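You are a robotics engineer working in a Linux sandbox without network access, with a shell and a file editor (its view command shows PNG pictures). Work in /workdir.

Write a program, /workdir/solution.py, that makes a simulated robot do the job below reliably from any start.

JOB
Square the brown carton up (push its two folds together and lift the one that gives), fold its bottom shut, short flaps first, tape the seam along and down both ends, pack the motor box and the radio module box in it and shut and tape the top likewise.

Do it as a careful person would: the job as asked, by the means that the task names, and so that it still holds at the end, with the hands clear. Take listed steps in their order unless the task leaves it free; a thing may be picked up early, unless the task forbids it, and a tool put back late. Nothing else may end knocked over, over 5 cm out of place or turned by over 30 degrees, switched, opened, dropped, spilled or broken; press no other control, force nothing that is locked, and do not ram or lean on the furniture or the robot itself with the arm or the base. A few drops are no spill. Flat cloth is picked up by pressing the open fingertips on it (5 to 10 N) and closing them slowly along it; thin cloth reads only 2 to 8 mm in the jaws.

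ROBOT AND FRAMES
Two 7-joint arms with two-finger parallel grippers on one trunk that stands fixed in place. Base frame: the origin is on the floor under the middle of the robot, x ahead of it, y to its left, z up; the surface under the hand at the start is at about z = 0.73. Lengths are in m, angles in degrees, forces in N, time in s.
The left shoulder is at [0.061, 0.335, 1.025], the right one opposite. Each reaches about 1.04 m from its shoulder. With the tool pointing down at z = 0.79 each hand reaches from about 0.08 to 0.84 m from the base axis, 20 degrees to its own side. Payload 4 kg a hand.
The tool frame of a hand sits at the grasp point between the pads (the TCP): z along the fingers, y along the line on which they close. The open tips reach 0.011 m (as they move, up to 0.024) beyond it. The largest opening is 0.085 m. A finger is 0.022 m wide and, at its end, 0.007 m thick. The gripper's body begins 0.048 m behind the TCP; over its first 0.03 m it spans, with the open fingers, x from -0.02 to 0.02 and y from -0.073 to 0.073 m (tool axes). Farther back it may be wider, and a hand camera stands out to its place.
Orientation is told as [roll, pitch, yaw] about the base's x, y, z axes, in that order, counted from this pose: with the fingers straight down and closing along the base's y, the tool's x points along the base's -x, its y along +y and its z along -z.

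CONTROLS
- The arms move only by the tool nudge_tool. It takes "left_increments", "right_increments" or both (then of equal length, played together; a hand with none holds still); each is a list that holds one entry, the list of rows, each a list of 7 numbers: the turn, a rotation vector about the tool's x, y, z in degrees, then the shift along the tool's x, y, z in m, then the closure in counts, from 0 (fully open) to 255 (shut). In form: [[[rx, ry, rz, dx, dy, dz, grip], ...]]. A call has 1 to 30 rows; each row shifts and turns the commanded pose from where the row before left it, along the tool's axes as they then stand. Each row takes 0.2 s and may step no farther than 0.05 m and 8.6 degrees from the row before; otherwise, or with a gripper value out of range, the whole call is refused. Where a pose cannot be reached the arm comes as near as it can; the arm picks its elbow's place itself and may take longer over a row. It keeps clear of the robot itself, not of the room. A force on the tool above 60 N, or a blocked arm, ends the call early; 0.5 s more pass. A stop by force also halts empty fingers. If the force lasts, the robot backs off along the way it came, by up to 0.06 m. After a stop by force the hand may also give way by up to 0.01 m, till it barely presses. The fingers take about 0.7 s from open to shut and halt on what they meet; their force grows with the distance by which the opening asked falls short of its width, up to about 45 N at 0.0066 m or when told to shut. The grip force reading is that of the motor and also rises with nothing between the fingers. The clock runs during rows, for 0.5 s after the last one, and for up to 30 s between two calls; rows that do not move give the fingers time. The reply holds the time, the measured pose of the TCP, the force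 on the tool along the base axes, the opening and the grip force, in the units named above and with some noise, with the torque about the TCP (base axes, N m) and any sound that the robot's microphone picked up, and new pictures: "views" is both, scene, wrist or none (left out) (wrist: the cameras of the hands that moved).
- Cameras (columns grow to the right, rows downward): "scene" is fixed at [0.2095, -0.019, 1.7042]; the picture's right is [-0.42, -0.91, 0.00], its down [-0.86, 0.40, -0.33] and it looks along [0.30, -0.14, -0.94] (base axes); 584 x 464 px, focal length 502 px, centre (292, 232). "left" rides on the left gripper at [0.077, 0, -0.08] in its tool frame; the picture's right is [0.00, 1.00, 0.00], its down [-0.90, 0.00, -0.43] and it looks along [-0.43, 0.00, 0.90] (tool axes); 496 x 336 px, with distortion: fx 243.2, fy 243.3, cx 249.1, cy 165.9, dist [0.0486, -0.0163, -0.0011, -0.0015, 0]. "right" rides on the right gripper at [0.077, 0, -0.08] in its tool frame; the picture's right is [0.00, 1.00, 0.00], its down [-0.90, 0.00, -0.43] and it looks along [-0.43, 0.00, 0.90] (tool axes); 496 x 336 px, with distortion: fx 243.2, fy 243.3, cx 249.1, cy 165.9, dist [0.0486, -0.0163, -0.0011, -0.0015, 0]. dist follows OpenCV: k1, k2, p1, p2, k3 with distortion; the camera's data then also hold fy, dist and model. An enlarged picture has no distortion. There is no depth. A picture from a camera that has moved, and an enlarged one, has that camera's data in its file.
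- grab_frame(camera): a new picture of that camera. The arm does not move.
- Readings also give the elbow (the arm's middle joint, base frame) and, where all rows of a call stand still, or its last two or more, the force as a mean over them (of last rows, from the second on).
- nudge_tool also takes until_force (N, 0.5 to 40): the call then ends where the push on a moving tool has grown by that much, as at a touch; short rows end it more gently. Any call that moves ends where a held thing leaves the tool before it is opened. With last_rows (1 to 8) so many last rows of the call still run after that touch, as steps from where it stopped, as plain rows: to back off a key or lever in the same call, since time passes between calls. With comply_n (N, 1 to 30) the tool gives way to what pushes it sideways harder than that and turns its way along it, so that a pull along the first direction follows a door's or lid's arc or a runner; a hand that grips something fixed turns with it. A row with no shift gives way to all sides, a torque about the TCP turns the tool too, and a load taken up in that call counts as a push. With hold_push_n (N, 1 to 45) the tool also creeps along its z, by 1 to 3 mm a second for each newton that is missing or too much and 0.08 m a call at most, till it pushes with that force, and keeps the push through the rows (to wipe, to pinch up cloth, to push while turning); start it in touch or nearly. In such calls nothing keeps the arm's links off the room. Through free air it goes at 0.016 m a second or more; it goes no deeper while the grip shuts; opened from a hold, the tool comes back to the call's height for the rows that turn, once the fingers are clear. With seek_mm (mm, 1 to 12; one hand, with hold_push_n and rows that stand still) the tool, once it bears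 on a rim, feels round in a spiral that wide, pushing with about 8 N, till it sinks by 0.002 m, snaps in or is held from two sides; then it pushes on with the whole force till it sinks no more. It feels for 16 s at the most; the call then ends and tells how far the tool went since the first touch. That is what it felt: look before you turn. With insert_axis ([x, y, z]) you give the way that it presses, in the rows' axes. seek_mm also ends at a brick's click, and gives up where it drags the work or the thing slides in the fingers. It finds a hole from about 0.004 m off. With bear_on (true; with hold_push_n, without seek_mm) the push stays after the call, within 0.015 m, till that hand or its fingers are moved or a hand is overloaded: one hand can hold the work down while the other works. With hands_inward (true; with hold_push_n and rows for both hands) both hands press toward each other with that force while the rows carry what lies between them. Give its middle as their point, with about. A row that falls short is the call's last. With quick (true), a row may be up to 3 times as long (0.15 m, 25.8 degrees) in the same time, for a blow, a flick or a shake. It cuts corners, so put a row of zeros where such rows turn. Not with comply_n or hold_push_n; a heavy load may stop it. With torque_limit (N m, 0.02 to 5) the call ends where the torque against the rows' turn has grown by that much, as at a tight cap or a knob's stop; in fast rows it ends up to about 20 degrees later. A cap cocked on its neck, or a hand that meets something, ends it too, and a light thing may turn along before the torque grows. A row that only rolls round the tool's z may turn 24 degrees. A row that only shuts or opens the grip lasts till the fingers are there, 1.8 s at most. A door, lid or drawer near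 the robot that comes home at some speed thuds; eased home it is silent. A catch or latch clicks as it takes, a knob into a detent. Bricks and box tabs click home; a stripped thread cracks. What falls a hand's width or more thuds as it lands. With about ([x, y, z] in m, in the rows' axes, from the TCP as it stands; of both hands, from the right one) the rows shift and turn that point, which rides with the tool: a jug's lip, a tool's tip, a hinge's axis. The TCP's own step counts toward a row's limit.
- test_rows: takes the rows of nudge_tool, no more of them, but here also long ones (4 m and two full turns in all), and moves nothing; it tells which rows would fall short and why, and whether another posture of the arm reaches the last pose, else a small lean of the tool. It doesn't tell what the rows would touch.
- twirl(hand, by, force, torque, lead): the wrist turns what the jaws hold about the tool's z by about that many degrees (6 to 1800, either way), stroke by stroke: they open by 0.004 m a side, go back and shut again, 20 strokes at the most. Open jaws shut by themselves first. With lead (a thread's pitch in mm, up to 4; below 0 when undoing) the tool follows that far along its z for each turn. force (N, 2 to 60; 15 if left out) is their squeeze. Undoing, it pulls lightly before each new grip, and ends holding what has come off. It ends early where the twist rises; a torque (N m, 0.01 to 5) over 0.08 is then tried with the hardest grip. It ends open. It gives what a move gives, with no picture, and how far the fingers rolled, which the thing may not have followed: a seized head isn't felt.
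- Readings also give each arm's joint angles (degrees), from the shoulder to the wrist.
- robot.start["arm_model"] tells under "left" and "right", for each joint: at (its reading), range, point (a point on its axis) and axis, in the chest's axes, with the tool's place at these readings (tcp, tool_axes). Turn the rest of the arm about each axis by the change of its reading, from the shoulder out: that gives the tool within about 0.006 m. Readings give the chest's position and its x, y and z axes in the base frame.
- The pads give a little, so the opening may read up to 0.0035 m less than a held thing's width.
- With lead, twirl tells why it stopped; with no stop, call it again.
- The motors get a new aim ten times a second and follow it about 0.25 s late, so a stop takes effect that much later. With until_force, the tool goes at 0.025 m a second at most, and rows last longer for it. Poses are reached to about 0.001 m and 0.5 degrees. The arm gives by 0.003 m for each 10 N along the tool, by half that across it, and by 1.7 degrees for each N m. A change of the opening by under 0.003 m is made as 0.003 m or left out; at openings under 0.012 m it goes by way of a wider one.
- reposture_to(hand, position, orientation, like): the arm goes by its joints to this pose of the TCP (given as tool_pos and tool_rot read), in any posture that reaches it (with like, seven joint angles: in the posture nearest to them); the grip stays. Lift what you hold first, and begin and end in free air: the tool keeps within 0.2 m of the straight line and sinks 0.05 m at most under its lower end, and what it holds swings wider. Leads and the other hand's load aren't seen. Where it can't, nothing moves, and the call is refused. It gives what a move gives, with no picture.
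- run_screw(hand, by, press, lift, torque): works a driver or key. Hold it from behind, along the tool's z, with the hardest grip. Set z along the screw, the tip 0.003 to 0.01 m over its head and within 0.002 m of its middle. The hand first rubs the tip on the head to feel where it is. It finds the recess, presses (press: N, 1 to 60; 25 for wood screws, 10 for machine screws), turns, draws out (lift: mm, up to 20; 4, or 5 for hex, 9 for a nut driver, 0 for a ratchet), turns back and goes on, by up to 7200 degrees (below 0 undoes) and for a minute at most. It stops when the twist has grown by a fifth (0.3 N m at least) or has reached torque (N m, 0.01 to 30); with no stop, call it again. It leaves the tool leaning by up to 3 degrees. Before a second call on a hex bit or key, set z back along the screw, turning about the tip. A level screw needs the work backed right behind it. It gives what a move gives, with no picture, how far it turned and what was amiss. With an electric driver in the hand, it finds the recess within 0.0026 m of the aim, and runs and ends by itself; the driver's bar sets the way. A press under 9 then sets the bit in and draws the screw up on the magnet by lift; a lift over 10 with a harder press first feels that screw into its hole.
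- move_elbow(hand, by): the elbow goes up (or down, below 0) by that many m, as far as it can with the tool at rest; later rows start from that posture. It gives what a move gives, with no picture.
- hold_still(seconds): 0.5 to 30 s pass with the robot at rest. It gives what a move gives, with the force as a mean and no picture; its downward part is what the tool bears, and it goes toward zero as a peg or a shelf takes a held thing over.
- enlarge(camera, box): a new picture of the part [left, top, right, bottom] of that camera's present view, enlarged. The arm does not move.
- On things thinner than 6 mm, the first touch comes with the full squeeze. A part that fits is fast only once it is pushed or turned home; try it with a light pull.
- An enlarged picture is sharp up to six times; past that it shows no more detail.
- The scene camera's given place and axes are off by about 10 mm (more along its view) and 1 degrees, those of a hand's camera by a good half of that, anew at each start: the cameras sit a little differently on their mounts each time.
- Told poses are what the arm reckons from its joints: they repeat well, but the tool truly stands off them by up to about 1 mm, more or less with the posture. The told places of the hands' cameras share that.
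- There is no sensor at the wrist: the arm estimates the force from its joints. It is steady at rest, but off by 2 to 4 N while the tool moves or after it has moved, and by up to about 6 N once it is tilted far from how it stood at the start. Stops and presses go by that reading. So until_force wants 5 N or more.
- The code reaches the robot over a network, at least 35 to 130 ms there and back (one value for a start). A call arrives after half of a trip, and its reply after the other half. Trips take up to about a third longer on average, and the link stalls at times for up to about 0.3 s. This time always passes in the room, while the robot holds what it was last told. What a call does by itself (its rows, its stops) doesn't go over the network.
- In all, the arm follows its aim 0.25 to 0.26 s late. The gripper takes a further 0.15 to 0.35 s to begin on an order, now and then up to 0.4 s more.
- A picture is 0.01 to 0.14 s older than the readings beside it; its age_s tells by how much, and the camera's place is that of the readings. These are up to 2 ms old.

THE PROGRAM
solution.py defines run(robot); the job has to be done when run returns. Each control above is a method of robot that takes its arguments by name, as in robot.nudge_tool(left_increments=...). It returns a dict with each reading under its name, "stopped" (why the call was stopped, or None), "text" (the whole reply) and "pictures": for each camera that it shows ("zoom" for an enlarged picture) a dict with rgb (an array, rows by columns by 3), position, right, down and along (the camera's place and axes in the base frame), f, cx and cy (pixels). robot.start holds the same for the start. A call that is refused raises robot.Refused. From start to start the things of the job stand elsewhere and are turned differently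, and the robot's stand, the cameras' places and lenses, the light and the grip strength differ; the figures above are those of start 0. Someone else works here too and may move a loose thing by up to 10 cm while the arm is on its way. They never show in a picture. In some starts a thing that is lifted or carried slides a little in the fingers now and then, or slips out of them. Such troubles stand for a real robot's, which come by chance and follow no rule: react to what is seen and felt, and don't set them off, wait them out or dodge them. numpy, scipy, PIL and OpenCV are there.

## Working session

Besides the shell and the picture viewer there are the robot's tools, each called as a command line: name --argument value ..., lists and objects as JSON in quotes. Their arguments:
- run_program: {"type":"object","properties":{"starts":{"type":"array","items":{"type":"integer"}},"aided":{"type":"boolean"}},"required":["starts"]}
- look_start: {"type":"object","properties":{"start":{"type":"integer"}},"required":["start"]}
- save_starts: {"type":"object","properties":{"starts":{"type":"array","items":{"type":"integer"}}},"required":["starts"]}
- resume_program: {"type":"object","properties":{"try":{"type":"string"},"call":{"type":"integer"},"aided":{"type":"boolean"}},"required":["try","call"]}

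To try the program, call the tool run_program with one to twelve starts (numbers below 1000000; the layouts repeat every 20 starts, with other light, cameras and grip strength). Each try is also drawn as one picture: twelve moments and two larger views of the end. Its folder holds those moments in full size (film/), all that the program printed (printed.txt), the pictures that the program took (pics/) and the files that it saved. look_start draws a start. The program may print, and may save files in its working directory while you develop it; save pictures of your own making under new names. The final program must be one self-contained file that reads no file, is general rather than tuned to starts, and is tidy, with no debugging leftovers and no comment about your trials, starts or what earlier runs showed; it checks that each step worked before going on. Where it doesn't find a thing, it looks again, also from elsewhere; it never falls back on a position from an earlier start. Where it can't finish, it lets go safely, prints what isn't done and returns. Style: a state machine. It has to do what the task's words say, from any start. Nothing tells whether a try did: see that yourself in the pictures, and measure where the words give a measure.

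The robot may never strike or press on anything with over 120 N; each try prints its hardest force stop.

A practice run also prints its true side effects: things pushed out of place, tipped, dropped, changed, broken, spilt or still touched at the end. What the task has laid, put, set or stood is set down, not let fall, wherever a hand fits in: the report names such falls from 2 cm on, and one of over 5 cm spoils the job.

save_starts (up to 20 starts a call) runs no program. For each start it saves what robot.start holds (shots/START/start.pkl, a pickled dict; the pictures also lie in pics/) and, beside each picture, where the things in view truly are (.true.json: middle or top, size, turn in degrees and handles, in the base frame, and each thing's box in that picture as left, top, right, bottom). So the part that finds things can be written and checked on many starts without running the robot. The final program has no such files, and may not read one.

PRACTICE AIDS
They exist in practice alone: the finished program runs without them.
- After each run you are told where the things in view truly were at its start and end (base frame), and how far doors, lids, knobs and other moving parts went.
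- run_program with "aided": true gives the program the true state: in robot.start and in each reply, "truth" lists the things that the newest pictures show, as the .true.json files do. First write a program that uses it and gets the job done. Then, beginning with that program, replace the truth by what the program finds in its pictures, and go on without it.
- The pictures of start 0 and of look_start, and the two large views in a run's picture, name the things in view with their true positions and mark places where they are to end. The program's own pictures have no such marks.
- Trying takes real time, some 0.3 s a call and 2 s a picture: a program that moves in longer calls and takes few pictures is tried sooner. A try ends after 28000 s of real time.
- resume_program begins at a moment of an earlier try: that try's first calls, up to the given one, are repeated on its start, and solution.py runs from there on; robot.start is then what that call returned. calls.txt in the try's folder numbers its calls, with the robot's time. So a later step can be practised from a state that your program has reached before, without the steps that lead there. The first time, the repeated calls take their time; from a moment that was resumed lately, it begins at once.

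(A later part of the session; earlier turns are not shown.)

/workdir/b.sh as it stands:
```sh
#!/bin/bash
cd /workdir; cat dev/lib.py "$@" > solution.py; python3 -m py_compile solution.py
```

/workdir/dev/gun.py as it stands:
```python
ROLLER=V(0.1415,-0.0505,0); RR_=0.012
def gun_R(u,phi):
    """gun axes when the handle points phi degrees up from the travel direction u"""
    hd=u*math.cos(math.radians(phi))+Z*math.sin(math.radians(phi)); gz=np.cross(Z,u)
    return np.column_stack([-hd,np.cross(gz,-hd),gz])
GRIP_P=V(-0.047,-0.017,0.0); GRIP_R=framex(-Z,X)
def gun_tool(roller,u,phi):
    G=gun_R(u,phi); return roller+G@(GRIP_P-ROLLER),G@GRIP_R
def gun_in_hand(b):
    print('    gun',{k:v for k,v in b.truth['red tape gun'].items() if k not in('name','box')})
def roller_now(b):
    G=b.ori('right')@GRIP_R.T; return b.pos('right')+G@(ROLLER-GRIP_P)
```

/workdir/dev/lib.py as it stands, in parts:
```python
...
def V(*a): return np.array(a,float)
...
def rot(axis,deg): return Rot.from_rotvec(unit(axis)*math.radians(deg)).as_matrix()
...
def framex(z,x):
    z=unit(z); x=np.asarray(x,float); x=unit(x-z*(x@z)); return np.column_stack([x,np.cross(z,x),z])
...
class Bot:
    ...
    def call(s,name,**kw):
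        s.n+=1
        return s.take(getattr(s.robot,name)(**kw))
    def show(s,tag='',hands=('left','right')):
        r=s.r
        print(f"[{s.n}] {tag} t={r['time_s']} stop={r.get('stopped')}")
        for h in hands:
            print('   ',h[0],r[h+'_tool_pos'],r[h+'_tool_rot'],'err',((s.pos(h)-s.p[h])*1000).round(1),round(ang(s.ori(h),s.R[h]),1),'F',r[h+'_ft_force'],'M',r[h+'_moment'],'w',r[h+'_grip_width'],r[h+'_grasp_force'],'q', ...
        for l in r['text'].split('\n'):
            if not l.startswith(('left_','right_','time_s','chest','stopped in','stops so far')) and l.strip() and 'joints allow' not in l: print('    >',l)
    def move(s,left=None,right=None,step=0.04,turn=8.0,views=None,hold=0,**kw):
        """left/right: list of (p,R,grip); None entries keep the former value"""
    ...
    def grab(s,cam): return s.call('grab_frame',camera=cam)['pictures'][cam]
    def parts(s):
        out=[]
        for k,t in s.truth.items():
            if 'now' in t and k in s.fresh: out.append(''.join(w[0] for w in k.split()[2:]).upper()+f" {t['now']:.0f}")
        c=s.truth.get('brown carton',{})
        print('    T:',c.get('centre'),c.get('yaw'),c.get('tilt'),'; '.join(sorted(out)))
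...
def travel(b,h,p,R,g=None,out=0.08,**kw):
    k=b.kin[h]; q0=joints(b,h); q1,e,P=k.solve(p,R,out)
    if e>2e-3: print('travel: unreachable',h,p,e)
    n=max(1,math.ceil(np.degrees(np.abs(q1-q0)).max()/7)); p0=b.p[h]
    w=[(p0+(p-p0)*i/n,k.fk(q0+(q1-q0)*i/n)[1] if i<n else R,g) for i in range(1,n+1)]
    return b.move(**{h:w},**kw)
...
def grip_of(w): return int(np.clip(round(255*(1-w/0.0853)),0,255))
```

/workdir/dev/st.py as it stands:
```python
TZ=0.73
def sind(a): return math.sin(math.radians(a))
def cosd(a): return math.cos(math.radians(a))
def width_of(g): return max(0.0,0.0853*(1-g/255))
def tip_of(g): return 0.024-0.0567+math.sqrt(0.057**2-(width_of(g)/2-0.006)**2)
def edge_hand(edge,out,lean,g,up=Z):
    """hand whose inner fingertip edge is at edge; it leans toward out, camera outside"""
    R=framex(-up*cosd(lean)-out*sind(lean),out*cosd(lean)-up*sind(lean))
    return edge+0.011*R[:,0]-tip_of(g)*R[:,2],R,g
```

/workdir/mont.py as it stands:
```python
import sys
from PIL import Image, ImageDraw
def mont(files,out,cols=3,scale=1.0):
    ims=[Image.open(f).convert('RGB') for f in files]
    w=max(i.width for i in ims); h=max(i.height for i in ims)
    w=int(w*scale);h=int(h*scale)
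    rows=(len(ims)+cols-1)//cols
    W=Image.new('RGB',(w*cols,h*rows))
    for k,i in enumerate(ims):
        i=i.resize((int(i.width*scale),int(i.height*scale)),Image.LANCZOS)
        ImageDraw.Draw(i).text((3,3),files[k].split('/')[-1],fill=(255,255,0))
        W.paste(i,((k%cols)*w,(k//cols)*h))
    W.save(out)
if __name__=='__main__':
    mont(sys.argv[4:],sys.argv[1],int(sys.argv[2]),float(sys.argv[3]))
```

resume_program --try "018_start0" --call 36 --aided true

```text
start 0: the program ran to its end; ended at 160 s after 16 calls; force stops 4, the hardest at 88 N; side effects: carton back bottom is still touched; carton front bottom is still touched; carton right bottom is still touched; picture: runs/019_start0/film.png
truly, at the start (base frame, m): brown carton middle [0.425, -0.204, 0.732], turned -88.0 degrees; motor box middle [0.496, 0.079, 0.75], turned 68.0 degrees; brown carton inside top [0.383, -0.205, 0.803], turned -88.0 degrees; radio module box middle [0.693, 0.027, 0.746], turned 99.0 degrees; brown carton back wall middle [0.429, -0.344, 0.741], turned to 178.0 degrees (shut 90.0, open 0.0); brown carton back top flap middle [0.513, -0.342, 0.741], turned to 0.0 degrees (shut 90.0, open 0.0); brown carton front top flap middle [0.509, -0.202, 0.732], turned to 0.0 degrees (shut 90.0, open 0.0); brown carton back bottom flap middle [0.345, -0.346, 0.741], turned to 0.0 degrees (shut 90.0, open 0.0); brown carton left wall middle [0.424, -0.174, 0.738], turned to 2.0 degrees (shut 90.0, open 0.0); brown carton left top flap middle [0.504, -0.172, 0.738], turned to 0.0 degrees (shut 90.0, open 0.0); folded orange t-shirt middle [0.49, 0.268, 0.761], turned -89.0 degrees; brown carton front bottom flap middle [0.341, -0.206, 0.732],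 turned to 0.0 degrees (shut 90.0, open 0.0); brown carton left bottom flap middle [0.345, -0.176, 0.738], turned to 0.0 degrees (shut 90.0, open 0.0); carton leaflet middle [0.827, -0.284, 0.863], turned -94.0 degrees; red tape gun middle [0.511, -0.629, 0.759], turned 0.0 degrees
truly, at the end (base frame, m): brown carton middle [0.461, 0.014, 0.845], turned -176.0 degrees; motor box middle [0.69, 0.218, 0.75], turned 90.0 degrees; brown carton inside top [0.466, -0.056, 0.889], turned -176.0 degrees; radio module box middle [0.693, 0.027, 0.746], turned 99.0 degrees; brown carton front bottom flap middle [0.46, 0.032, 0.925], turned to -25.3 degrees (shut 90.0, open 0.0); brown carton right bottom flap middle [0.377, -0.06, 0.927], turned to -1.3 degrees (shut 90.0, open 0.0); brown carton right wall middle [0.378, -0.062, 0.847], turned to 101.8 degrees (shut 90.0, open 0.0); brown carton back bottom flap middle [0.496, -0.087, 0.898], turned to 87.8 degrees (shut 90.0, open 0.0); brown carton back wall middle [0.499, -0.124, 0.849], turned to 78.2 degrees (shut 90.0, open 0.0); brown carton right top flap middle [0.378, -0.064, 0.767], turned to -1.3 degrees (shut 90.0, open 0.0); brown carton front top flap middle [0.462, 0.0, 0.763], turned to 18.8 degrees (shut 90.0, open 0.0); brown carton left bottom flap middle [0.614, -0.038, 0.902], turned to -71.6 degrees (shut 90.0, open 0.0); brown carton left wall middle [0.581, -0.049, 0.847], turned to 101.7 degrees (shut 90.0, open 0.0); brown carton left top flap middle [0.582, -0.051, 0.767], turned to 0.0 degrees (shut 90.0, open 0.0); folded orange t-shirt middle [0.49, 0.268, 0.761], turned -89.0 degrees
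truly, parts that move: brown carton back wall turns from 90 (shut) to 0 (open) degrees: 178 at the start, 75 to 178 on the way, 78.2 at the end; brown carton back top flap turns from 90 (shut) to 0 (open) degrees: 0 at the start, -1.3 to 0.2 on the way, -1 at the end; brown carton front top flap turns from 90 (shut) to 0 (open) degrees: 0 at the start, -1.4 to 18.8 on the way, 18.8 at the end; brown carton back bottom flap turns from 90 (shut) to 0 (open) degrees: 0 at the start, 0 to 90.5 on the way, 87.8 at the end; brown carton left wall turns from 90 (shut) to 0 (open) degrees: 2 at the start, 2 to 104.9 on the way, 101.7 at the end; brown carton left top flap turns from 90 (shut) to 0 (open) degrees: 0 at the start, 0 to 0 on the way, 0 at the end; brown carton front bottom flap turns from 90 (shut) to 0 (open) degrees: 0 at the start, -26.5 to 10.6 on the way, -25.3 at the end; brown carton left bottom flap turns from 90 (shut) to 0 (open) degrees: 0 at the start, -90.6 to 0 on the way, -71.6 at the end
 -0.057, 0.925] [0.05, 0.89, -0.45] [[0.349, -0.009, 0.971]]
brown carton right top flap [0.347, -0.112, 0.814] [0.347, -0.096, 0.846] [-0.05, -0.89, 0.45] [[0.347, -0.124, 0.79]]
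brown carton left top flap [0.551, -0.114, 0.814] [0.551, -0.098, 0.846] [0.05, 0.89, -0.45] [[0.551, -0.126, 0.79]]
brown carton left bottom flap [0.551, -0.043, 0.957] [0.551, -0.059, 0.925] [-0.05, -0.89, 0.45] [[0.55, -0.05, 0.992]]
[9] fold 90 t=137.7 stop=None
    r [0.4077, -0.0593, 0.9319] [-8.0, 1.2, 179.8] err [ 2.2  4.  11.6] 1.2 F [0.0, -5.3, 22.1] M [-0.47, -0.29, 0.0] w 0.0 34.3 q [1, 28, -46, 102, 19, 52, -54]
    T: [0.458, 0.003, 0.845] -178.0 78 BBF 88; BTF 0; BW 76; FBF -16; FTF 14; LBF -77; LTF 0; LW 104; RBF -2; RTF -1; RW 104
    T: [0.455, -0.009, 0.851] -180.0 70 BBF 62; BTF 0; BW 100; FBF -9; FTF 1; LBF -38; LTF 0; LW 80; RBF -12; RTF -1; RW 80
[11] fold 110 t=146.0 stop=None
    r [0.4128, -0.0595, 0.9239] [-8.3, 1.9, -179.9] err [ 4.1  3.8 23.7] 1.9 F [-2.4, -10.4, 46.9] M [-0.22, -0.55, 0.16] w 0.0 34.5 q [1, 29, -46, 103, 21, 50, -55]
    T: [0.459, 0.006, 0.844] -176.0 83 BBF 90; BTF 0; BW 75; FBF -20; FTF 16; LBF -91; LTF 0; LW 105; RBF -3; RTF -2; RW 105
    T: [0.456, -0.007, 0.851] -180.0 72 BBF 62; BTF 0; BW 99; FBF -11; FTF 4; LBF -49; LTF 0; LW 81; RBF -10; RTF -1; RW 81
[13] fold 130 t=154.4 stop=stopped in row 19 (right hand): the force on the tool passed its limit at 66 N (the readings are from after the stop); the commanded pose is now the measured one
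    r [0.4093, -0.0562, 0.9192] [-7.7, 2.3, -179.9] err [0. 0. 0.] 0.0 F [-2.7, -0.2, 8.9] M [-0.05, -0.14, -0.05] w 0.0 34.2 q [2, 29, -45, 103, 22, 49, -56]
    T: [0.458, 0.01, 0.847] -178.0 88 BBF 88; BTF -1; BW 76; FBF -26; FTF 18; LBF -77; LTF 0; LW 104; RBF -1; RTF -2; RW 104
    T: [0.459, 0.011, 0.846] -177.0 88 BBF 88; BTF -0; BW 76; FBF -26; FTF 18; LBF -76; LTF 0; LW 104; RBF -1; RTF -2; RW 104
[15] fold 150 t=158.7 stop=stopped in row 13 (right hand): the force on the tool passed its limit at 67 N (the readings are from after the stop); the commanded pose is now the measured one
    r [0.4091, -0.0553, 0.9182] [-8.5, 1.5, 179.9] err [0. 0. 0.] 0.0 F [-3.6, 0.1, 9.0] M [-0.07, -0.37, 0.06] w 0.0 33.9 q [3, 29, -44, 103, 19, 49, -54]
    T: [0.46, 0.013, 0.845] -176.0 88 BBF 88; BTF -1; BW 78; FBF -26; FTF 19; LBF -73; LTF 0; LW 102; RBF -1; RTF -1; RW 102
    T: [0.461, 0.014, 0.845] -176.0 88 BBF 88; BTF -1; BW 78; FBF -25; FTF 19; LBF -72; LTF 0; LW 102; RBF -1; RTF -1; RW 102
```

```bash
cd /workdir; head -14 runs/019_start0/printed.txt | cut -c1-200; cat runs/019_start0/calls.txt | tail -18
```

```text
[6] hold t=127.7 stop=None
    l [0.4508, 0.0379, 0.9495] [29.7, 0.1, 179.6] err [-2.2 -4.1  0.5] 0.5 F [-0.9, 0.9, -0.4] M [-0.09, -0.16, -0.11] w 0.0036 39.9 q [-2, 26, -30, 103, -21, 42, -9]
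    T: [0.453, -0.013, 0.854] 180.0 63 BBF 0; BTF 0; BW 93; FBF -3; FTF -1; LBF 0; LTF 0; LW 87; RBF 0; RTF 0; RW 87
brown carton back bottom flap [0.446, -0.104, 0.993] [0.446, -0.12, 0.961] [-1.0, 0.01, 0.0] [[0.414, -0.092, 1.017]]
brown carton front top flap [0.452, -0.05, 0.778] [0.453, -0.035, 0.811] [-1.0, 0.01, 0.0] [[0.452, -0.061, 0.753]]
brown carton front bottom flap [0.453, 0.026, 0.928] [0.453, 0.008, 0.897] [1.0, -0.01, 0.0] [[0.485, 0.039, 0.952]]
brown carton back top flap [0.445, -0.179, 0.843] [0.446, -0.163, 0.875] [1.0, -0.01, 0.0] [[0.445, -0.191, 0.818]]
brown carton right bottom flap [0.348, -0.041, 0.957] [0.347, -0.057, 0.925] [0.05, 0.89, -0.45] [[0.349, -0.009, 0.971]]
brown carton right top flap [0.347, -0.112, 0.814] [0.347, -0.096, 0.846] [-0.05, -0.89, 0.45] [[0.347, -0.124, 0.79]]
brown carton left top flap [0.551, -0.114, 0.814] [0.551, -0.098, 0.846] [0.05, 0.89, -0.45] [[0.551, -0.126, 0.79]]
brown carton left bottom flap [0.551, -0.043, 0.957] [0.551, -0.059, 0.925] [-0.05, -0.89, 0.45] [[0.55, -0.05, 0.992]]
[9] fold 90 t=137.7 stop=None
    r [0.4077, -0.0593, 0.9319] [-8.0, 1.2, 179.8] err [ 2.2  4.  11.6] 1.2 F [0.0, -5.3, 22.1] M [-0.47, -0.29, 0.0] w 0.0 34.3 q [1, 28, -46, 102, 19, 52, -54]
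    T: [0.458, 0.003, 0.845] -178.0 78 BBF 88; BTF 0; BW 76; FBF -16; FTF 14; LBF -77; LTF 0; LW 104; RBF -2; RTF -1; RW 104
35 111.9 s nudge_tool
36 114.1 s nudge_tool
37 115.6 s nudge_tool
38 117.0 s nudge_tool
39 118.5 s nudge_tool
40 122.7 s nudge_tool
41 125.5 s nudge_tool
42 127.7 s nudge_tool
43 132.0 s nudge_tool
44 133.0 s nudge_tool
45 137.7 s nudge_tool
46 141.3 s nudge_tool
47 146.0 s nudge_tool
48 150.0 s nudge_tool
49 154.4 s nudge_tool
50 155.5 s nudge_tool
51 158.7 s nudge_tool
52 159.9 s nudge_tool
```

View /workdir/runs/019_start0/film.png

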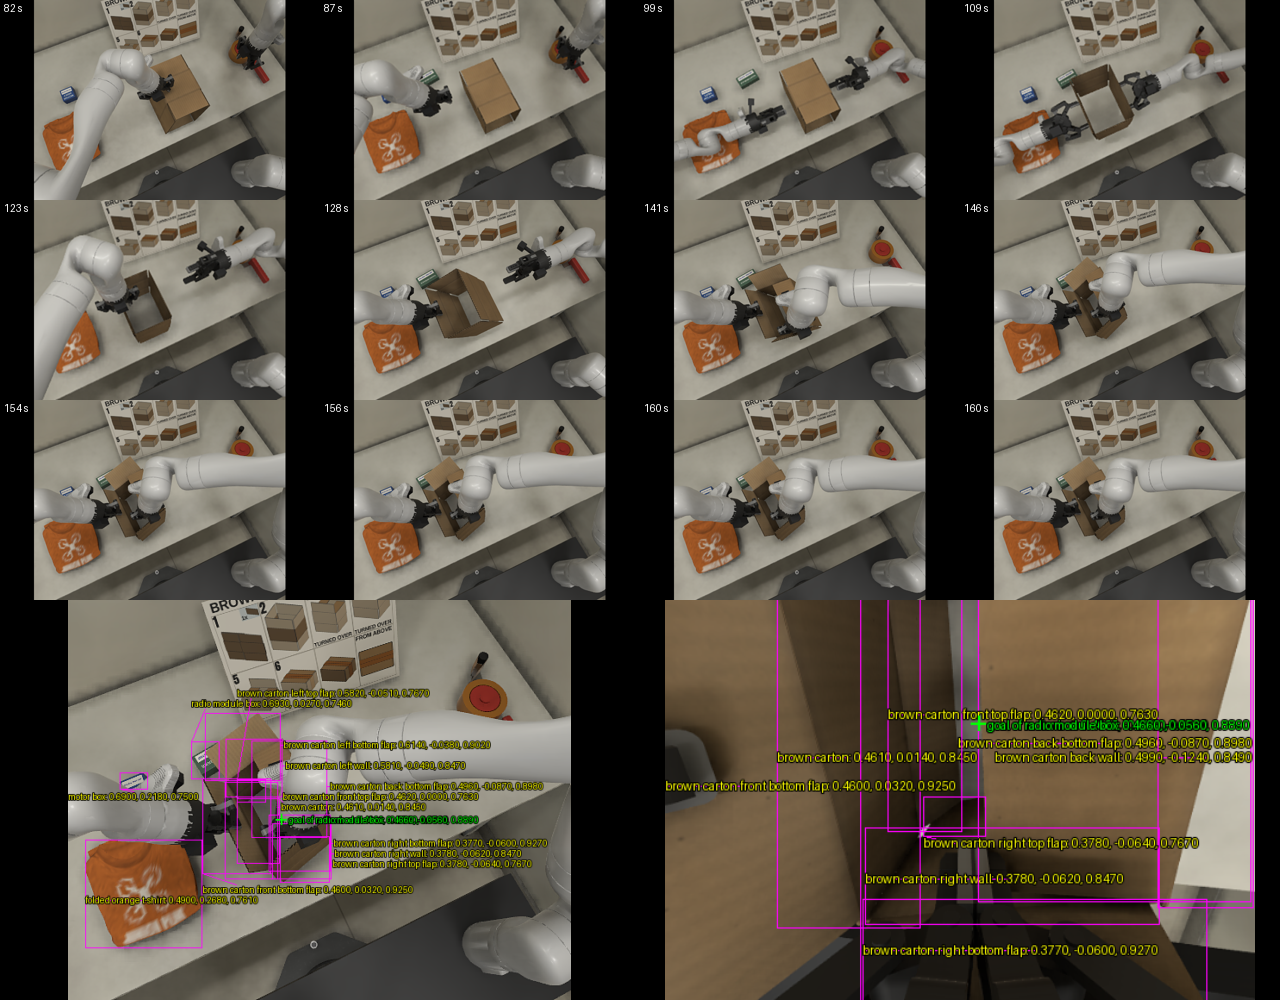

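```bash
cd /workdir; cat > dev/e8.py <<'E'
def run(robot):
    b=Bot(robot); b.g={'left':0,'right':0}
    c=V(0.453,-0.06,0.893); r=0.055
    def sf(a,sg):
        o=sg*X; d=Z*cosd(a)-o*sind(a); n=o*cosd(a)+Z*sind(a)
        e=c+0.1*o+r*d+0.0035*n
        return edge_hand(e,o,12,255)
    both=lambda al: dict(left=[sf(a,-1) for a in al],right=[sf(a,1) for a in al])
    for h,sg in(('left',-1),('right',1)):
        p=sf(-20,sg); travel(b,h,p[0]+0.07*Z,p[1],255)
    b.move(**both([-20]),views='scene'); b.show(); b.parts()
    for top in(90,110,130):
        b.move(**both(np.arange(top-100,top+1,5)),hold=3,views='scene',until_force=25); b.show('fold %d'%top); b.parts()
        b.move(**both(np.arange(top,-1,-8)),hold=3,views='scene'); b.parts()
        b.call('hold_still',seconds=10); b.grab('scene'); b.parts()
E
./b.sh dev/st.py dev/e8.py
```

```text
(no output)
```

resume_program --try "019_start0" --call 39 --aided true

```text
start 0: the program ran to its end; ended at 192 s after 15 calls; force stops 0; side effects: none; picture: runs/020_start0/film.png
truly, at the start (base frame, m): brown carton middle [0.425, -0.204, 0.732], turned -88.0 degrees; motor box middle [0.496, 0.079, 0.75], turned 68.0 degrees; brown carton inside top [0.383, -0.205, 0.803], turned -88.0 degrees; radio module box middle [0.693, 0.027, 0.746], turned 99.0 degrees; brown carton back wall middle [0.429, -0.344, 0.741], turned to 178.0 degrees (shut 90.0, open 0.0); brown carton back top flap middle [0.513, -0.342, 0.741], turned to 0.0 degrees (shut 90.0, open 0.0); brown carton front top flap middle [0.509, -0.202, 0.732], turned to 0.0 degrees (shut 90.0, open 0.0); brown carton back bottom flap middle [0.345, -0.346, 0.741], turned to 0.0 degrees (shut 90.0, open 0.0); brown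 carton left wall middle [0.424, -0.174, 0.738], turned to 2.0 degrees (shut 90.0, open 0.0); brown carton left top flap middle [0.504, -0.172, 0.738], turned to 0.0 degrees (shut 90.0, open 0.0); folded orange t-shirt middle [0.49, 0.268, 0.761], turned -89.0 degrees; brown carton front bottom flap middle [0.341, -0.206, 0.732], turned to 0.0 degrees (shut 90.0, open 0.0); brown carton left bottom flap middle [0.345, -0.176, 0.738], turned to 0.0 degrees (shut 90.0, open 0.0); carton leaflet middle [0.827, -0.284, 0.863], turned -94.0 degrees; red tape gun middle [0.511, -0.629, 0.759], turned 0.0 degrees
truly, at the end (base frame, m): brown carton middle [0.454, 0.012, 0.849], turned -180.0 degrees; motor box middle [0.69, 0.218, 0.75], turned 90.0 degrees; brown carton inside top [0.454, -0.06, 0.891], turned -180.0 degrees; radio module box middle [0.693, 0.027, 0.746], turned 99.0 degrees; brown carton right bottom flap middle [0.385, -0.061, 0.901], turned to 77.6 degrees (shut 90.0, open 0.0); brown carton left bottom flap middle [0.519, -0.058, 0.9], turned to 79.5 degrees (shut 90.0, open 0.0); brown carton left wall middle [0.554, -0.059, 0.849], turned to 88.3 degrees (shut 90.0, open 0.0); brown carton right wall middle [0.35, -0.061, 0.849], turned to 88.3 degrees (shut 90.0, open 0.0); brown carton back bottom flap middle [0.451, -0.132, 0.933], turned to 0.0 degrees (shut 90.0, open 0.0); brown carton front bottom flap middle [0.454, 0.012, 0.933], turned to 0.1 degrees (shut 90.0, open 0.0); brown carton back wall middle [0.451, -0.132, 0.849], turned to 91.7 degrees (shut 90.0, open 0.0); brown carton left top flap middle [0.554, -0.059, 0.769], turned to 0.0 degrees (shut 90.0, open 0.0); brown carton right top flap middle [0.35, -0.06, 0.769], turned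 to 0.1 degrees (shut 90.0, open 0.0); brown carton back top flap middle [0.451, -0.132, 0.765], turned to -0.1 degrees (shut 90.0, open 0.0); brown carton front top flap middle [0.454, 0.012, 0.765], turned to 0.4 degrees (shut 90.0, open 0.0); carton leaflet middle [0.827, -0.284, 0.863], turned -94.0 degrees
truly, parts that move: brown carton back wall turns from 90 (shut) to 0 (open) degrees: 178 at the start, 90.5 to 178 on the way, 91.7 at the end; brown carton back top flap turns from 90 (shut) to 0 (open) degrees: 0 at the start, -0.4 to 0 on the way, -0.1 at the end; brown carton front top flap turns from 90 (shut) to 0 (open) degrees: 0 at the start, 0 to 0.7 on the way, 0.4 at the end; brown carton back bottom flap turns from 90 (shut) to 0 (open) degrees: 0 at the start, 0 to 0 on the way, 0 at the end; brown carton left wall turns from 90 (shut) to 0 (open) degrees: 2 at the start, 2 to 89.5 on the way, 88.3 at the end; brown carton left top flap turns from 90 (shut) to 0 (open) degrees: 0 at the start, 0 to 0 on the way, 0 at the end; brown carton front bottom flap turns from 90 (shut) to 0 (open) degrees: 0 at the start, 0 to 0.1 on the way, 0.1 at the end; brown carton left bottom flap turns from 90 (shut) to 0 (open) degrees: 0 at the start, 0 to 147.9 on the way, 79.5 at the end
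80605
[3]  t=129.4 stop=None
    l [0.3142, -0.0606, 0.9664] [-0.3, -12.2, -0.3] err [-1.  -0.6  1.7] 0.5 F [-0.4, 1.5, -0.3] M [-0.06, 0.12, -0.16] w 0.0 29.2 q [28, 31, -54, 95, 40, 67, 85]
    r [0.5907, -0.0594, 0.9662] [-0.6, -12.2, -179.9] err [-0.1  0.6  1.5] 0.6 F [-1.0, 0.3, 1.3] M [-0.08, -0.09, -0.02] w 0.0 32.6 q [14, 57, -35, 36, 21, 101, -35]
    T: [0.453, 0.012, 0.849] -180.0 90 BBF 0; BTF 0; BW 90; FBF 0; FTF 0; LBF 0; LTF 0; LW 90
[4] fold 90 t=135.0 stop=None
    l [0.3916, -0.0615, 0.9215] [-0.4, -12.2, -0.2] err [-0.7 -1.5  3.8] 0.5 F [-2.5, 1.2, 4.8] M [-0.12, -0.24, 0.07] w 0.0 35.3 q [25, 38, -50, 91, 45, 63, 91]
    r [0.5147, -0.0591, 0.9207] [-0.2, -12.0, 179.9] err [1.  0.9 3. ] 0.2 F [0.3, 0.2, 4.8] M [-0.13, -0.01, 0.26] w 0.0 35.0 q [10, 48, -36, 65, 18, 82, -43]
    T: [0.453, 0.012, 0.849] -180.0 90 BBF 0; BTF -0; BW 91; FBF 0; FTF 1; LBF 89; LW 89; RBF 88; RTF 0; RW 89
    T: [0.453, 0.012, 0.849] -180.0 90 BBF 0; BTF -0; BW 91; FBF 0; FTF 1; LBF 46; LTF 0; LW 89; RBF 45; RTF 0
    T: [0.453, 0.012, 0.849] -180.0 90 BBF 0; BTF -0; BW 91; FBF 0; FTF 1; LBF 46; LTF 0; LW 89; RBF 45; RTF 0
[8] fold 110 t=155.0 stop=None
    l [0.3904, -0.0615, 0.9023] [-0.5, -12.3, -0.1] err [ 0.3 -1.5  3.6] 0.6 F [0.6, 1.5, 3.7] M [-0.24, 0.03, 0.05] w 0.0 35.2 q [26, 39, -48, 93, 46, 60, 89]
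    r [0.5169, -0.0591, 0.9015] [-0.2, -12.0, 179.9] err [1.  0.9 2.8] 0.2 F [-0.9, 0.3, 5.3] M [-0.1, -0.11, 0.15] w 0.0 34.9 q [10, 50, -37, 66, 20, 80, -43]
    T: [0.453, 0.012, 0.849] -180.0 90 BBF 0; BTF -0; BW 91; FBF 0; FTF 0; LBF 121; LW 89; RBF 117; RTF 0; RW 89
    T: [0.453, 0.012, 0.849] -180.0 90 BBF 0; BTF -0; BW 91; FBF 0; FTF 0; LBF 64; LTF 0; LW 89; RBF 62; RTF 0
    T: [0.453, 0.012, 0.849] -180.0 90 BBF 0; BTF -0; BW 91; FBF 0; FTF 0; LBF 64; LTF 0; LW 89; RBF 62; RTF 0
[12] fold 130 t=176.0 stop=None
    l [0.3817, -0.062, 0.8846] [-0.5, -12.3, -0.2] err [ 0.1 -2.   3.1] 0.6 F [1.4, 1.1, 3.8] M [-0.1, -0.21, 0.07] w 0.0 34.6 q [27, 40, -47, 95, 48, 58, 86]
    r [0.5239, -0.0588, 0.8831] [-0.2, -12.2, -180.0] err [-0.5  1.2  1.6] 0.3 F [-2.0, 0.9, 3.4] M [-0.27, 0.07, 0.13] w 0.0 34.9 q [10, 51, -35, 66, 20, 79, -42]
    T: [0.453, 0.012, 0.849] -179.0 90 BBF 0; BTF -0; BW 92; FBF 0; FTF 0; LBF 148; LW 88; RBF 144; RTF 0; RW 88
    T: [0.454, 0.012, 0.849] -180.0 90 BBF 0; BTF -0; BW 92; FBF 0; FTF 0; LBF 80; LW 88; RBF 78; RTF 0
    T: [0.454, 0.012, 0.849] -180.0 90 BBF 0; BTF -0; BW 92; FBF 0; FTF 0; LBF 80; LW 88; RBF 78; RTF 0
```

```bash
cd /workdir; ls -t view | head -30; ls runs/010_start0/pics runs/013_start0/pics runs/012_start0/pics | head -70
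```

```text
layouts.png
m.png
n.png
all1.png
all0.png
runs/010_start0/pics:
000_left.json
000_left.png
000_right.json
000_right.png
000_scene.json
000_scene.png

runs/012_start0/pics:
029_left.json
029_left.png
030_zoom.json
030_zoom.png
032_left.json
032_left.png
033_zoom.json
033_zoom.png
036_left.json
036_left.png
037_zoom.json
037_zoom.png
039_left.json
039_left.png
040_zoom.json
040_zoom.png
041_scene.json
041_scene.png
042_zoom.json
042_zoom.png

runs/013_start0/pics:
013_right.json
013_right.png
013_scene.json
013_scene.png
019_left.json
019_left.png
020_zoom.json
020_zoom.png
023_left.json
023_left.png
024_zoom.json
024_zoom.png
029_left.json
029_left.png
030_zoom.json
030_zoom.png
033_left.json
033_left.png
034_zoom.json
034_zoom.png
039_left.json
039_left.png
040_zoom.json
040_zoom.png
043_left.json
043_left.png
044_zoom.json
044_zoom.png
```

```bash
cd /workdir; ls runs/011_start0/pics; python3 mont.py view/m.png 2 1.4 runs/013_start0/pics/020_zoom.png runs/013_start0/pics/034_zoom.png runs/013_start0/pics/044_zoom.png runs/012_start0/pics/030_zoom.png
```

```text
000_left.json
000_left.png
000_right.json
000_right.png
000_scene.json
000_scene.png
007_right.json
007_right.png
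012_right.json
012_right.png
012_scene.json
012_scene.png
014_left.json
014_left.png
015_zoom.json
015_zoom.png
019_left.json
019_left.png
020_zoom.json
020_zoom.png
022_left.json
022_left.png
023_zoom.json
023_zoom.png
026_left.json
026_left.png
027_zoom.json
027_zoom.png
```

View /workdir/view/m.png

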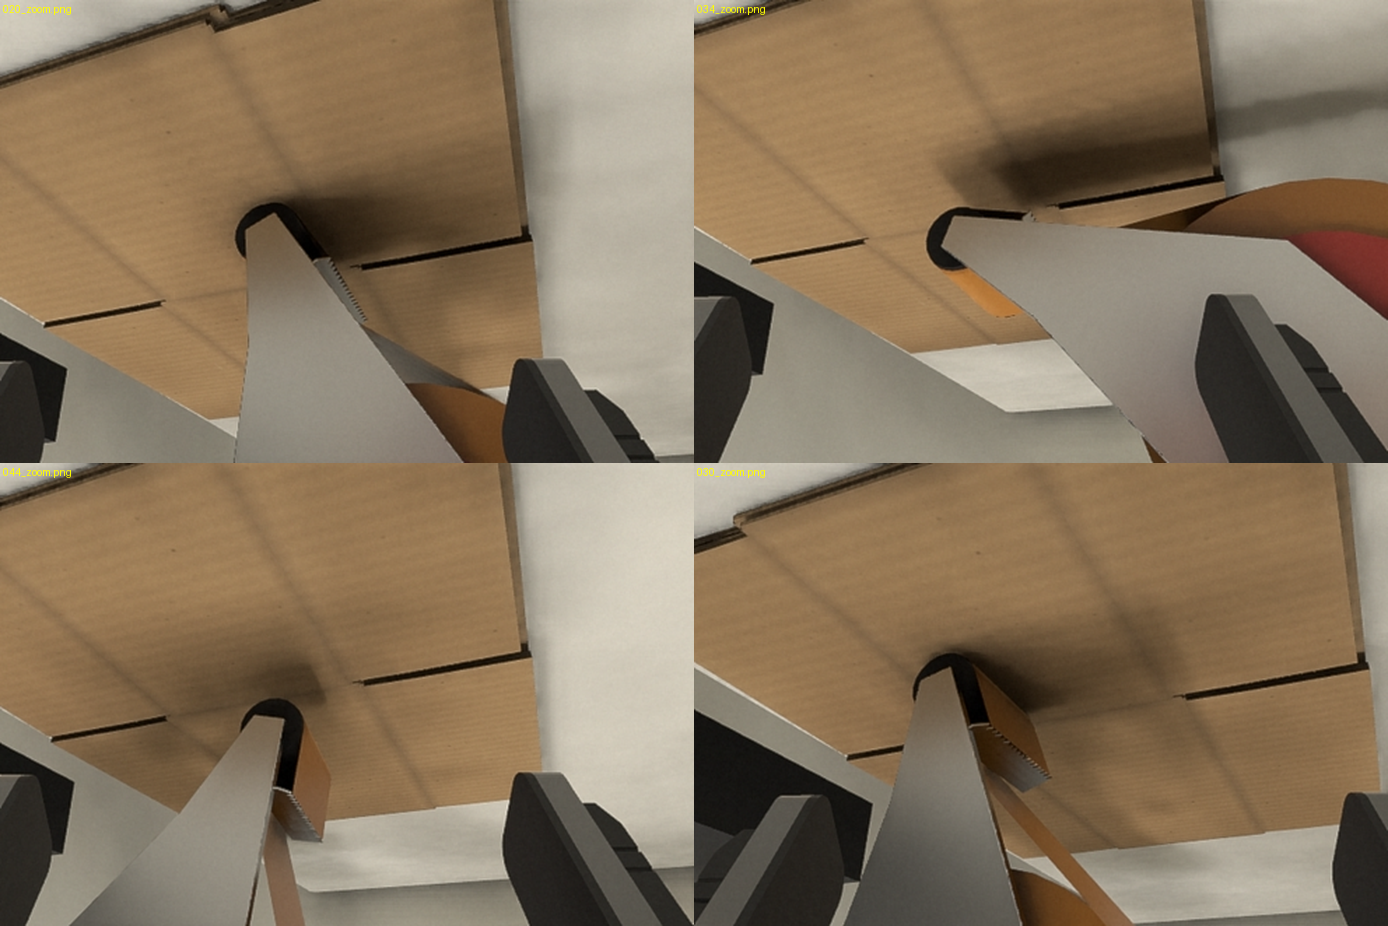

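```bash
cd /workdir; cat tools.py; python3 - <<'E'
import glob,json
for f in sorted(glob.glob('runs/00[2-9]*/pics/*.json')):
    if 'zoom' in f: print(f,end=' ')
E
```

```text
import sys, json, pickle
sys.path.insert(0,'/workdir/dev')
from lib import *
from PIL import Image
def load(png):
    d=json.load(open(png[:-4]+'.json'))
    for k in('position','right','down','along'): d[k]=np.array(d[k])
    d['rgb']=np.array(Image.open(png).convert('RGB')); return d
def rectify(pic,o,ex,ey,xr,yr,res,grid=0.01):
    xs=np.arange(xr[0],xr[1],res); ys=np.arange(yr[1],yr[0],-res)
    P=o+xs[None,:,None]*ex+ys[:,None,None]*ey
    uv=project(pic,P.reshape(-1,3)).reshape(len(ys),len(xs),2).astype(np.float32)
    im=cv2.remap(pic['rgb'],uv[...,0]-0.5,uv[...,1]-0.5,cv2.INTER_CUBIC)
    if grid:
        ov=im.copy()
        for x in np.arange(math.ceil(xr[0]/grid),xr[1]/grid)*grid:
            u=int(round((x-xr[0])/res)); cv2.line(ov,(u,0),(u,len(ys)),(0,255,255),1); cv2.putText(im,str(int(round(x*1000))),(u+1,10),0,0.33,(0,0,255))
        for y in np.arange(math.ceil(yr[0]/grid),yr[1]/grid)*grid:
            v=int(round((yr[1]-y)/res)); cv2.line(ov,(0,v),(len(xs),v),(0,255,255),1); cv2.putText(im,str(int(round(y*1000))),(0,v-1),0,0.33,(0,0,255))
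        im=(0.75*im+0.25*ov).astype(np.uint8)
    return im
def save(im,f='view/m.png'): Image.fromarray(im).save(f)
runs/002_start7/pics/001_zoom.json runs/002_start7/pics/002_zoom.json runs/002_start7/pics/003_zoom.json runs/002_start7/pics/004_zoom.json runs/002_start7/pics/005_zoom.json runs/002_start7/pics/006_zoom.json runs/002_start7/pics/007_zoom.json runs/003_start7/pics/003_zoom.json runs/003_start7/pics/005_zoom.json runs/003_start7/pics/008_zoom.json runs/003_start7/pics/010_zoom.json runs/003_start7/pics/012_zoom.json runs/003_start7/pics/014_zoom.json runs/004_start3/pics/001_zoom.json runs/004_start3/pics/006_zoom.json runs/004_start3/pics/008_zoom.json runs/004_start3/pics/010_zoom.json runs/004_start3/pics/012_zoom.json runs/004_start3/pics/014_zoom.json runs/007_start0/pics/013_zoom.json runs/007_start0/pics/015_zoom.json runs/007_start0/pics/032_zoom.json runs/007_start0/pics/034_zoom.json 
```

View /workdir/view/n.png

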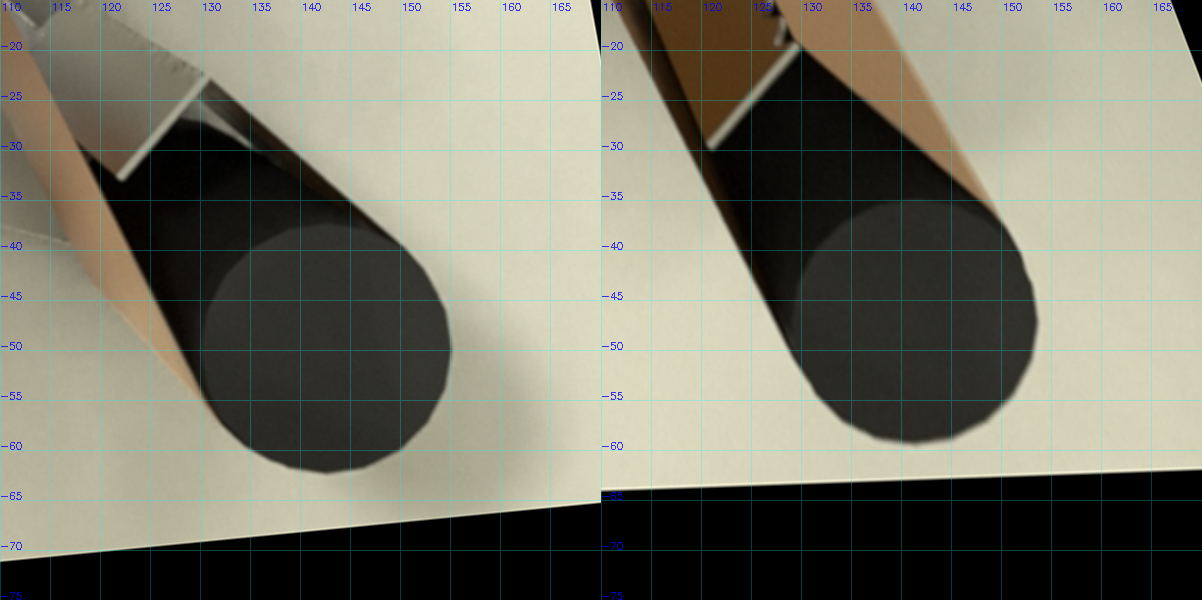

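```bash
cd /workdir; cat > dev/cart.py <<'E'
def path(ps): return {h:[p[h] for p in ps] for h in ps[0]}
def pinch(c,gap,a,n=Y,roll=0,g=0):
    x=rot(n,a)@np.cross(n,Z); o={}
    for h,s in(('left',1),('right',-1)):
        R=rot(np.cross(n,Z),s*roll)@framex(-s*n,x)
        o[h]=(c+s*n*gap-tip_of(g)*R[:,2],R,g)
    return o
def short_flaps(b,c,e,hz,deep=165):
    I=np.interp
    def sf(a,sg):
        o=sg*e; d=Z*cosd(a)-o*sind(a); n=o*cosd(a)+Z*sind(a); lean=I(a,[100,140,165],[12,3,0])
        p,R,g=edge_hand(V(c[0],c[1],hz)+0.102*o+I(a,[0,90,91,130],[0.055,0.06,0.038,0.05])*d+0.002*n,o,lean,255)
        return (p-0.022*R[:,0]*(a>90),R,g)
    both=lambda al: dict(left=[sf(a,-1) for a in al],right=[sf(a,1) for a in al])
    for h,sg in(('left',-1),('right',1)):
        p=sf(-20,sg); travel(b,h,p[0]+0.07*Z,p[1],255)
    b.move(**both(np.arange(-20,91,5)))
    b.move(**both(np.arange(100,deep+1,5)),hold=3,views='scene'); b.show('short'); b.parts()
    b.move(**both(np.arange(deep-10,95,-10)))
    b.move(**{h:(sf(100,sg)[0]+0.14*Z+0.03*sg*e,) for h,sg in(('left',-1),('right',1))},views='scene'); b.parts()
def long_flaps(b,c,e,hz):
    n=np.cross(Z,e)
    def lf(a,sg):
        o=sg*n; d=Z*cosd(a)-o*sind(a); m=o*cosd(a)+Z*sind(a); lean=35
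        R=framex(-Z*cosd(lean)-o*sind(lean),e); inner=-o*cosd(lean)+Z*sind(lean)
        k=np.interp(a,[45,65],[1,-1])
        return V(c[0],c[1],hz)+0.072*o+0.05*d+0.002*m-k*0.007*inner-0.024*R[:,2],R,255
    both=lambda al: dict(left=[lf(a,1) for a in al],right=[lf(a,-1) for a in al])
    b.move(left=(b.p['left']+0.12*n,),right=(b.p['right']-0.12*n,))
    for h,sg in(('left',1),('right',-1)):
        p=lf(-20,sg); travel(b,h,p[0]+0.07*Z+0.02*sg*n,p[1],255)
    b.move(**both(np.arange(-20,91,5)),hold=3,views='scene'); b.show('long'); b.parts()
    b.move(**both(np.arange(85,10,-10)))
    b.move(**{h:(lf(10,sg)[0]+0.08*Z+0.05*sg*n,) for h,sg in(('left',1),('right',-1))},views='scene'); b.parts()
def holder(c,e,s,z,w,lean=0):
    g=grip_of(w); R=framex(-Z*cosd(lean)+e*sind(lean),e)
    return V(c[0],c[1],z+0.011*sind(abs(lean)))+s*e-tip_of(g)*R[:,2],R,g
E
cat > dev/e9.py <<'E'
def run(robot):
    b=Bot(robot); b.g={'left':0,'right':0}
    c=V(0.458,-0.1785,0.833); hw=0.0735-0.005
    e=rot(Z,15)@X; n=np.cross(Z,e); c1=V(0.49,-0.06,0.905); c2=V(0.49,-0.06,0.849)
    b.move(**path([pinch(c+0.05*Z,hw,-30),pinch(c1,hw,-30),pinch(c1,hw,60)]+[pinch(c1,hw,60,rot(Z,k)@Y) for k in(3,6,9,12,15)]),step=0.015,turn=5)
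    b.move(**pinch(c2+0.01*Z,hw,60,n),step=0.01)
    b.move(**pinch(c2,hw,60,n),step=0.002,hold=3); b.move(**pinch(c2,hw+0.011,60,n),step=0.002)
    b.move(**path([pinch(c2+0.03*Z,hw+0.03,30,n),pinch(c2+0.16*Z,hw+0.1,0,n)]),step=0.02,views='scene'); b.parts()
    c=V(*b.truth['brown carton inside']['top']); print(c,b.truth['brown carton inside']['yaw'])
    short_flaps(b,c,e,0.8935)
    long_flaps(b,c,e,0.8975)
    b.move(right=(b.p['right']+V(0,-0.1,0.05),))
    travel(b,'left',*holder(c,e,-0.04,0.98,0.07))
    b.move(left=holder(c,e,-0.04,0.94,0.07),step=0.01)
    b.move(left=holder(c,e,-0.04,0.91,0.055),step=0.005)
    for z in(0.9,0.895,0.89,0.885):
        b.move(left=holder(c,e,-0.04,z,0.055),step=0.003,hold=3,views='scene'); b.show('hold %.3f'%z,['left']); b.parts()
E
./b.sh dev/st.py dev/gun.py dev/cart.py dev/e9.py; sed -n 30,34p runs/018_start0/calls.txt
```

```text
30 98.7 s nudge_tool
31 99.9 s nudge_tool
32 102.4 s nudge_tool
33 109.0 s nudge_tool
34 110.3 s nudge_tool
```

resume_program --try "018_start0" --call 32 --aided true

```text
start 0: the program ran to its end; ended at 180 s after 27 calls; force stops 0; side effects: carton back bottom is still touched; picture: runs/021_start0/film.png
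truly, at the start (base frame, m): brown carton middle [0.425, -0.204, 0.732], turned -88.0 degrees; motor box middle [0.496, 0.079, 0.75], turned 68.0 degrees; brown carton inside top [0.383, -0.205, 0.803], turned -88.0 degrees; radio module box middle [0.693, 0.027, 0.746], turned 99.0 degrees; brown carton back wall middle [0.429, -0.344, 0.741], turned to 178.0 degrees (shut 90.0, open 0.0); brown carton back top flap middle [0.513, -0.342, 0.741], turned to 0.0 degrees (shut 90.0, open 0.0); brown carton front top flap middle [0.509, -0.202, 0.732], turned to 0.0 degrees (shut 90.0, open 0.0); brown carton back bottom flap middle [0.345, -0.346, 0.741], turned to 0.0 degrees (shut 90.0, open 0.0); brown carton left wall middle [0.424, -0.174, 0.738], turned to 2.0 degrees (shut 90.0, open 0.0); brown carton left top flap middle [0.504, -0.172, 0.738], turned to 0.0 degrees (shut 90.0, open 0.0); folded orange t-shirt middle [0.49, 0.268, 0.761], turned -89.0 degrees; brown carton front bottom flap middle [0.341, -0.206, 0.732], turned to 0.0 degrees (shut 90.0, open 0.0); brown carton left bottom flap middle [0.345, -0.176, 0.738], turned to 0.0 degrees (shut 90.0, open 0.0); carton leaflet middle [0.827, -0.284, 0.863], turned -94.0 degrees; red tape gun middle [0.511, -0.629, 0.759], turned 0.0 degrees
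truly, at the end (base frame, m): brown carton middle [0.46, 0.104, 0.851], turned -164.0 degrees; motor box middle [0.69, 0.218, 0.75], turned 90.0 degrees; radio module box middle [0.693, 0.027, 0.746], turned 99.0 degrees; brown carton back bottom flap middle [0.496, -0.041, 0.928], turned to -4.4 degrees (shut 90.0, open 0.0); brown carton back wall middle [0.494, -0.035, 0.845], turned to 92.8 degrees (shut 90.0, open 0.0); brown carton right bottom flap middle [0.414, 0.013, 0.891], turned to 90.8 degrees (shut 90.0, open 0.0); brown carton right wall middle [0.379, 0.006, 0.848], turned to 87.2 degrees (shut 90.0, open 0.0); brown carton left bottom flap middle [0.541, 0.053, 0.89], turned to 93.3 degrees (shut 90.0, open 0.0); brown carton back top flap middle [0.497, -0.046, 0.763], turned to -23.5 degrees (shut 90.0, open 0.0); brown carton front bottom flap middle [0.465, 0.087, 0.931], turned to 23.7 degrees (shut 90.0, open 0.0); brown carton right top flap middle [0.378, 0.01, 0.768], turned to 0.1 degrees (shut 90.0, open 0.0); brown carton left wall middle [0.575, 0.063, 0.848], turned to 87.2 degrees (shut 90.0, open 0.0); brown carton front top flap middle [0.46, 0.107, 0.767], turned to 1.4 degrees (shut 90.0, open 0.0); brown carton left top flap middle [0.574, 0.066, 0.768], turned to 0.0 degrees (shut 90.0, open 0.0); folded orange t-shirt middle [0.489, 0.27, 0.761], turned -90.0 degrees; carton leaflet middle [0.827, -0.284, 0.863], turned -94.0 degrees
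truly, parts that move: brown carton back wall turns from 90 (shut) to 0 (open) degrees: 178 at the start, 88.2 to 178 on the way, 92.8 at the end; brown carton back top flap turns from 90 (shut) to 0 (open) degrees: 0 at the start, -38.5 to 0.2 on the way, -23.5 at the end; brown carton front top flap turns from 90 (shut) to 0 (open) degrees: 0 at the start, 0 to 1.9 on the way, 1.4 at the end; brown carton back bottom flap turns from 90 (shut) to 0 (open) degrees: 0 at the start, -4.4 to 0 on the way, -4.4 at the end; brown carton left wall turns from 90 (shut) to 0 (open) degrees: 2 at the start, 2 to 91.9 on the way, 87.2 at the end; brown carton left top flap turns from 90 (shut) to 0 (open) degrees: 0 at the start, 0 to 0 on the way, 0 at the end; brown carton front bottom flap turns from 90 (shut) to 0 (open) degrees: 0 at the start, -1.8 to 23.8 on the way, 23.7 at the end; brown carton left bottom flap turns from 90 (shut) to 0 (open) degrees: 0 at the start, 0 to 172 on the way, 93.3 at the end
 -0.0242  1.0357] 0.13235554089846008
[10] short t=141.4 stop=None
    l [0.4151, -0.0824, 0.8698] [0.4, -0.4, 14.9] err [-0.4 -2.7  0.1] 0.6 F [2.5, 3.3, 1.0] M [-0.18, -0.33, 0.0] w 0.0 35.1 q [29, 47, -38, 79, 30, 64, 93]
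    r [0.5624, -0.0073, 0.8666] [-8.0, 3.2, -176.2] err [-0.1 33.  -3.1] 13.9 F [-3.8, -0.9, 1.8] M [-0.05, 0.01, 0.16] w 0.0 31.9 q [12, 48, -32, 75, 22, 56, -42]
    T: [0.473, 0.018, 0.849] -160.0 90 BBF 0; BTF 0; BW 95; FBF -2; FTF 1; LBF 172; LTF 0; LW 85; RBF 170; RTF 0; RW 85
    T: [0.474, 0.021, 0.849] -162.0 90 BBF -1; BTF 0; BW 93; FBF -1; FTF 1; LBF 102; LTF 0; LW 87; RBF 102; RTF 0; RW 87
[17] long t=162.7 stop=None
    l [0.4826, -0.024, 0.9306] [34.7, 0.4, -164.7] err [1.4 7.  7.4] 0.6 F [-5.0, 22.3, 15.4] M [-0.08, 0.3, -0.22] w 0.0 32.0 q [14, 28, -16, 106, -38, 27, -10]
    r [0.492, -0.0611, 0.9092] [-43.1, 3.3, -176.3] err [ -4.8  27.9 -14. ] 14.1 F [0.7, -21.2, 0.5] M [0.57, -0.35, 0.14] w 0.0 32.1 q [-25, 46, -53, 104, -11, 32, 1]
    T: [0.482, 0.116, 0.876] -172.0 104 BBF -1; BTF -38; BW 91; FBF 24; FTF 2; LBF 94; LTF 0; LW 89; RBF 91; RTF 0; RW 89
    T: [0.462, 0.101, 0.849] -164.0 91 BBF -1; BTF -16; BW 93; FBF 24; FTF 1; LBF 93; LTF 0; LW 87; RBF 91; RTF 0; RW 87
[24] hold 0.900 t=175.4 stop=None
    l [0.4497, -0.0743, 0.9196] [-0.2, 0.3, -164.9] err [-0.7 -3.9 -0.5] 0.4 F [-0.9, 1.1, 0.5] M [-0.35, -0.16, 0.23] w 0.0551 0.3 q [44, 40, -3, 71, 2, 68, -63]
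    T: [0.462, 0.1, 0.849] -164.0 91 BBF -1; BTF -16; BW 93; FBF 24; FTF 1; LBF 93; LTF 0; LW 87; RBF 91; RTF 0; RW 87
[25] hold 0.895 t=177.0 stop=None
    l [0.4501, -0.0748, 0.9173] [-0.2, 0.3, -164.9] err [-0.3 -4.4  2.2] 0.4 F [-0.9, 2.0, 3.6] M [-0.34, -0.14, 0.04] w 0.0551 0.2 q [44, 40, -3, 72, 2, 67, -63]
    T: [0.462, 0.099, 0.849] -164.0 91 BBF -1; BTF -16; BW 93; FBF 24; FTF 1; LBF 93; LTF 0; LW 87; RBF 91; RTF 0; RW 87
[26] hold 0.890 t=178.6 stop=None
    l [0.4498, -0.0747, 0.9146] [-0.1, 0.5, -164.9] err [-0.6 -4.3  4.5] 0.5 F [-1.0, 1.9, 8.1] M [-0.07, -0.02, -0.06] w 0.0551 0.5 q [44, 40, -3, 72, 2, 67, -63]
    T: [0.46, 0.104, 0.851] -164.0 92 BBF -3; BTF -23; BW 93; FBF 24; FTF 1; LBF 93; LTF 0; LW 87; RBF 91; RTF 0; RW 87
[27] hold 0.885 t=180.3 stop=None
    l [0.4505, -0.0763, 0.9143] [-0.1, 0.7, -164.8] err [ 0.1 -5.9  9.2] 0.7 F [-1.9, 1.8, 13.0] M [0.02, -0.09, 0.06] w 0.0551 0.9 q [44, 40, -3, 72, 2, 67, -63]
    T: [0.46, 0.104, 0.851] -164.0 92 BBF -4; BTF -24; BW 93; FBF 24; FTF 1; LBF 93; LTF 0; LW 87; RBF 91; RTF 0; RW 87
```

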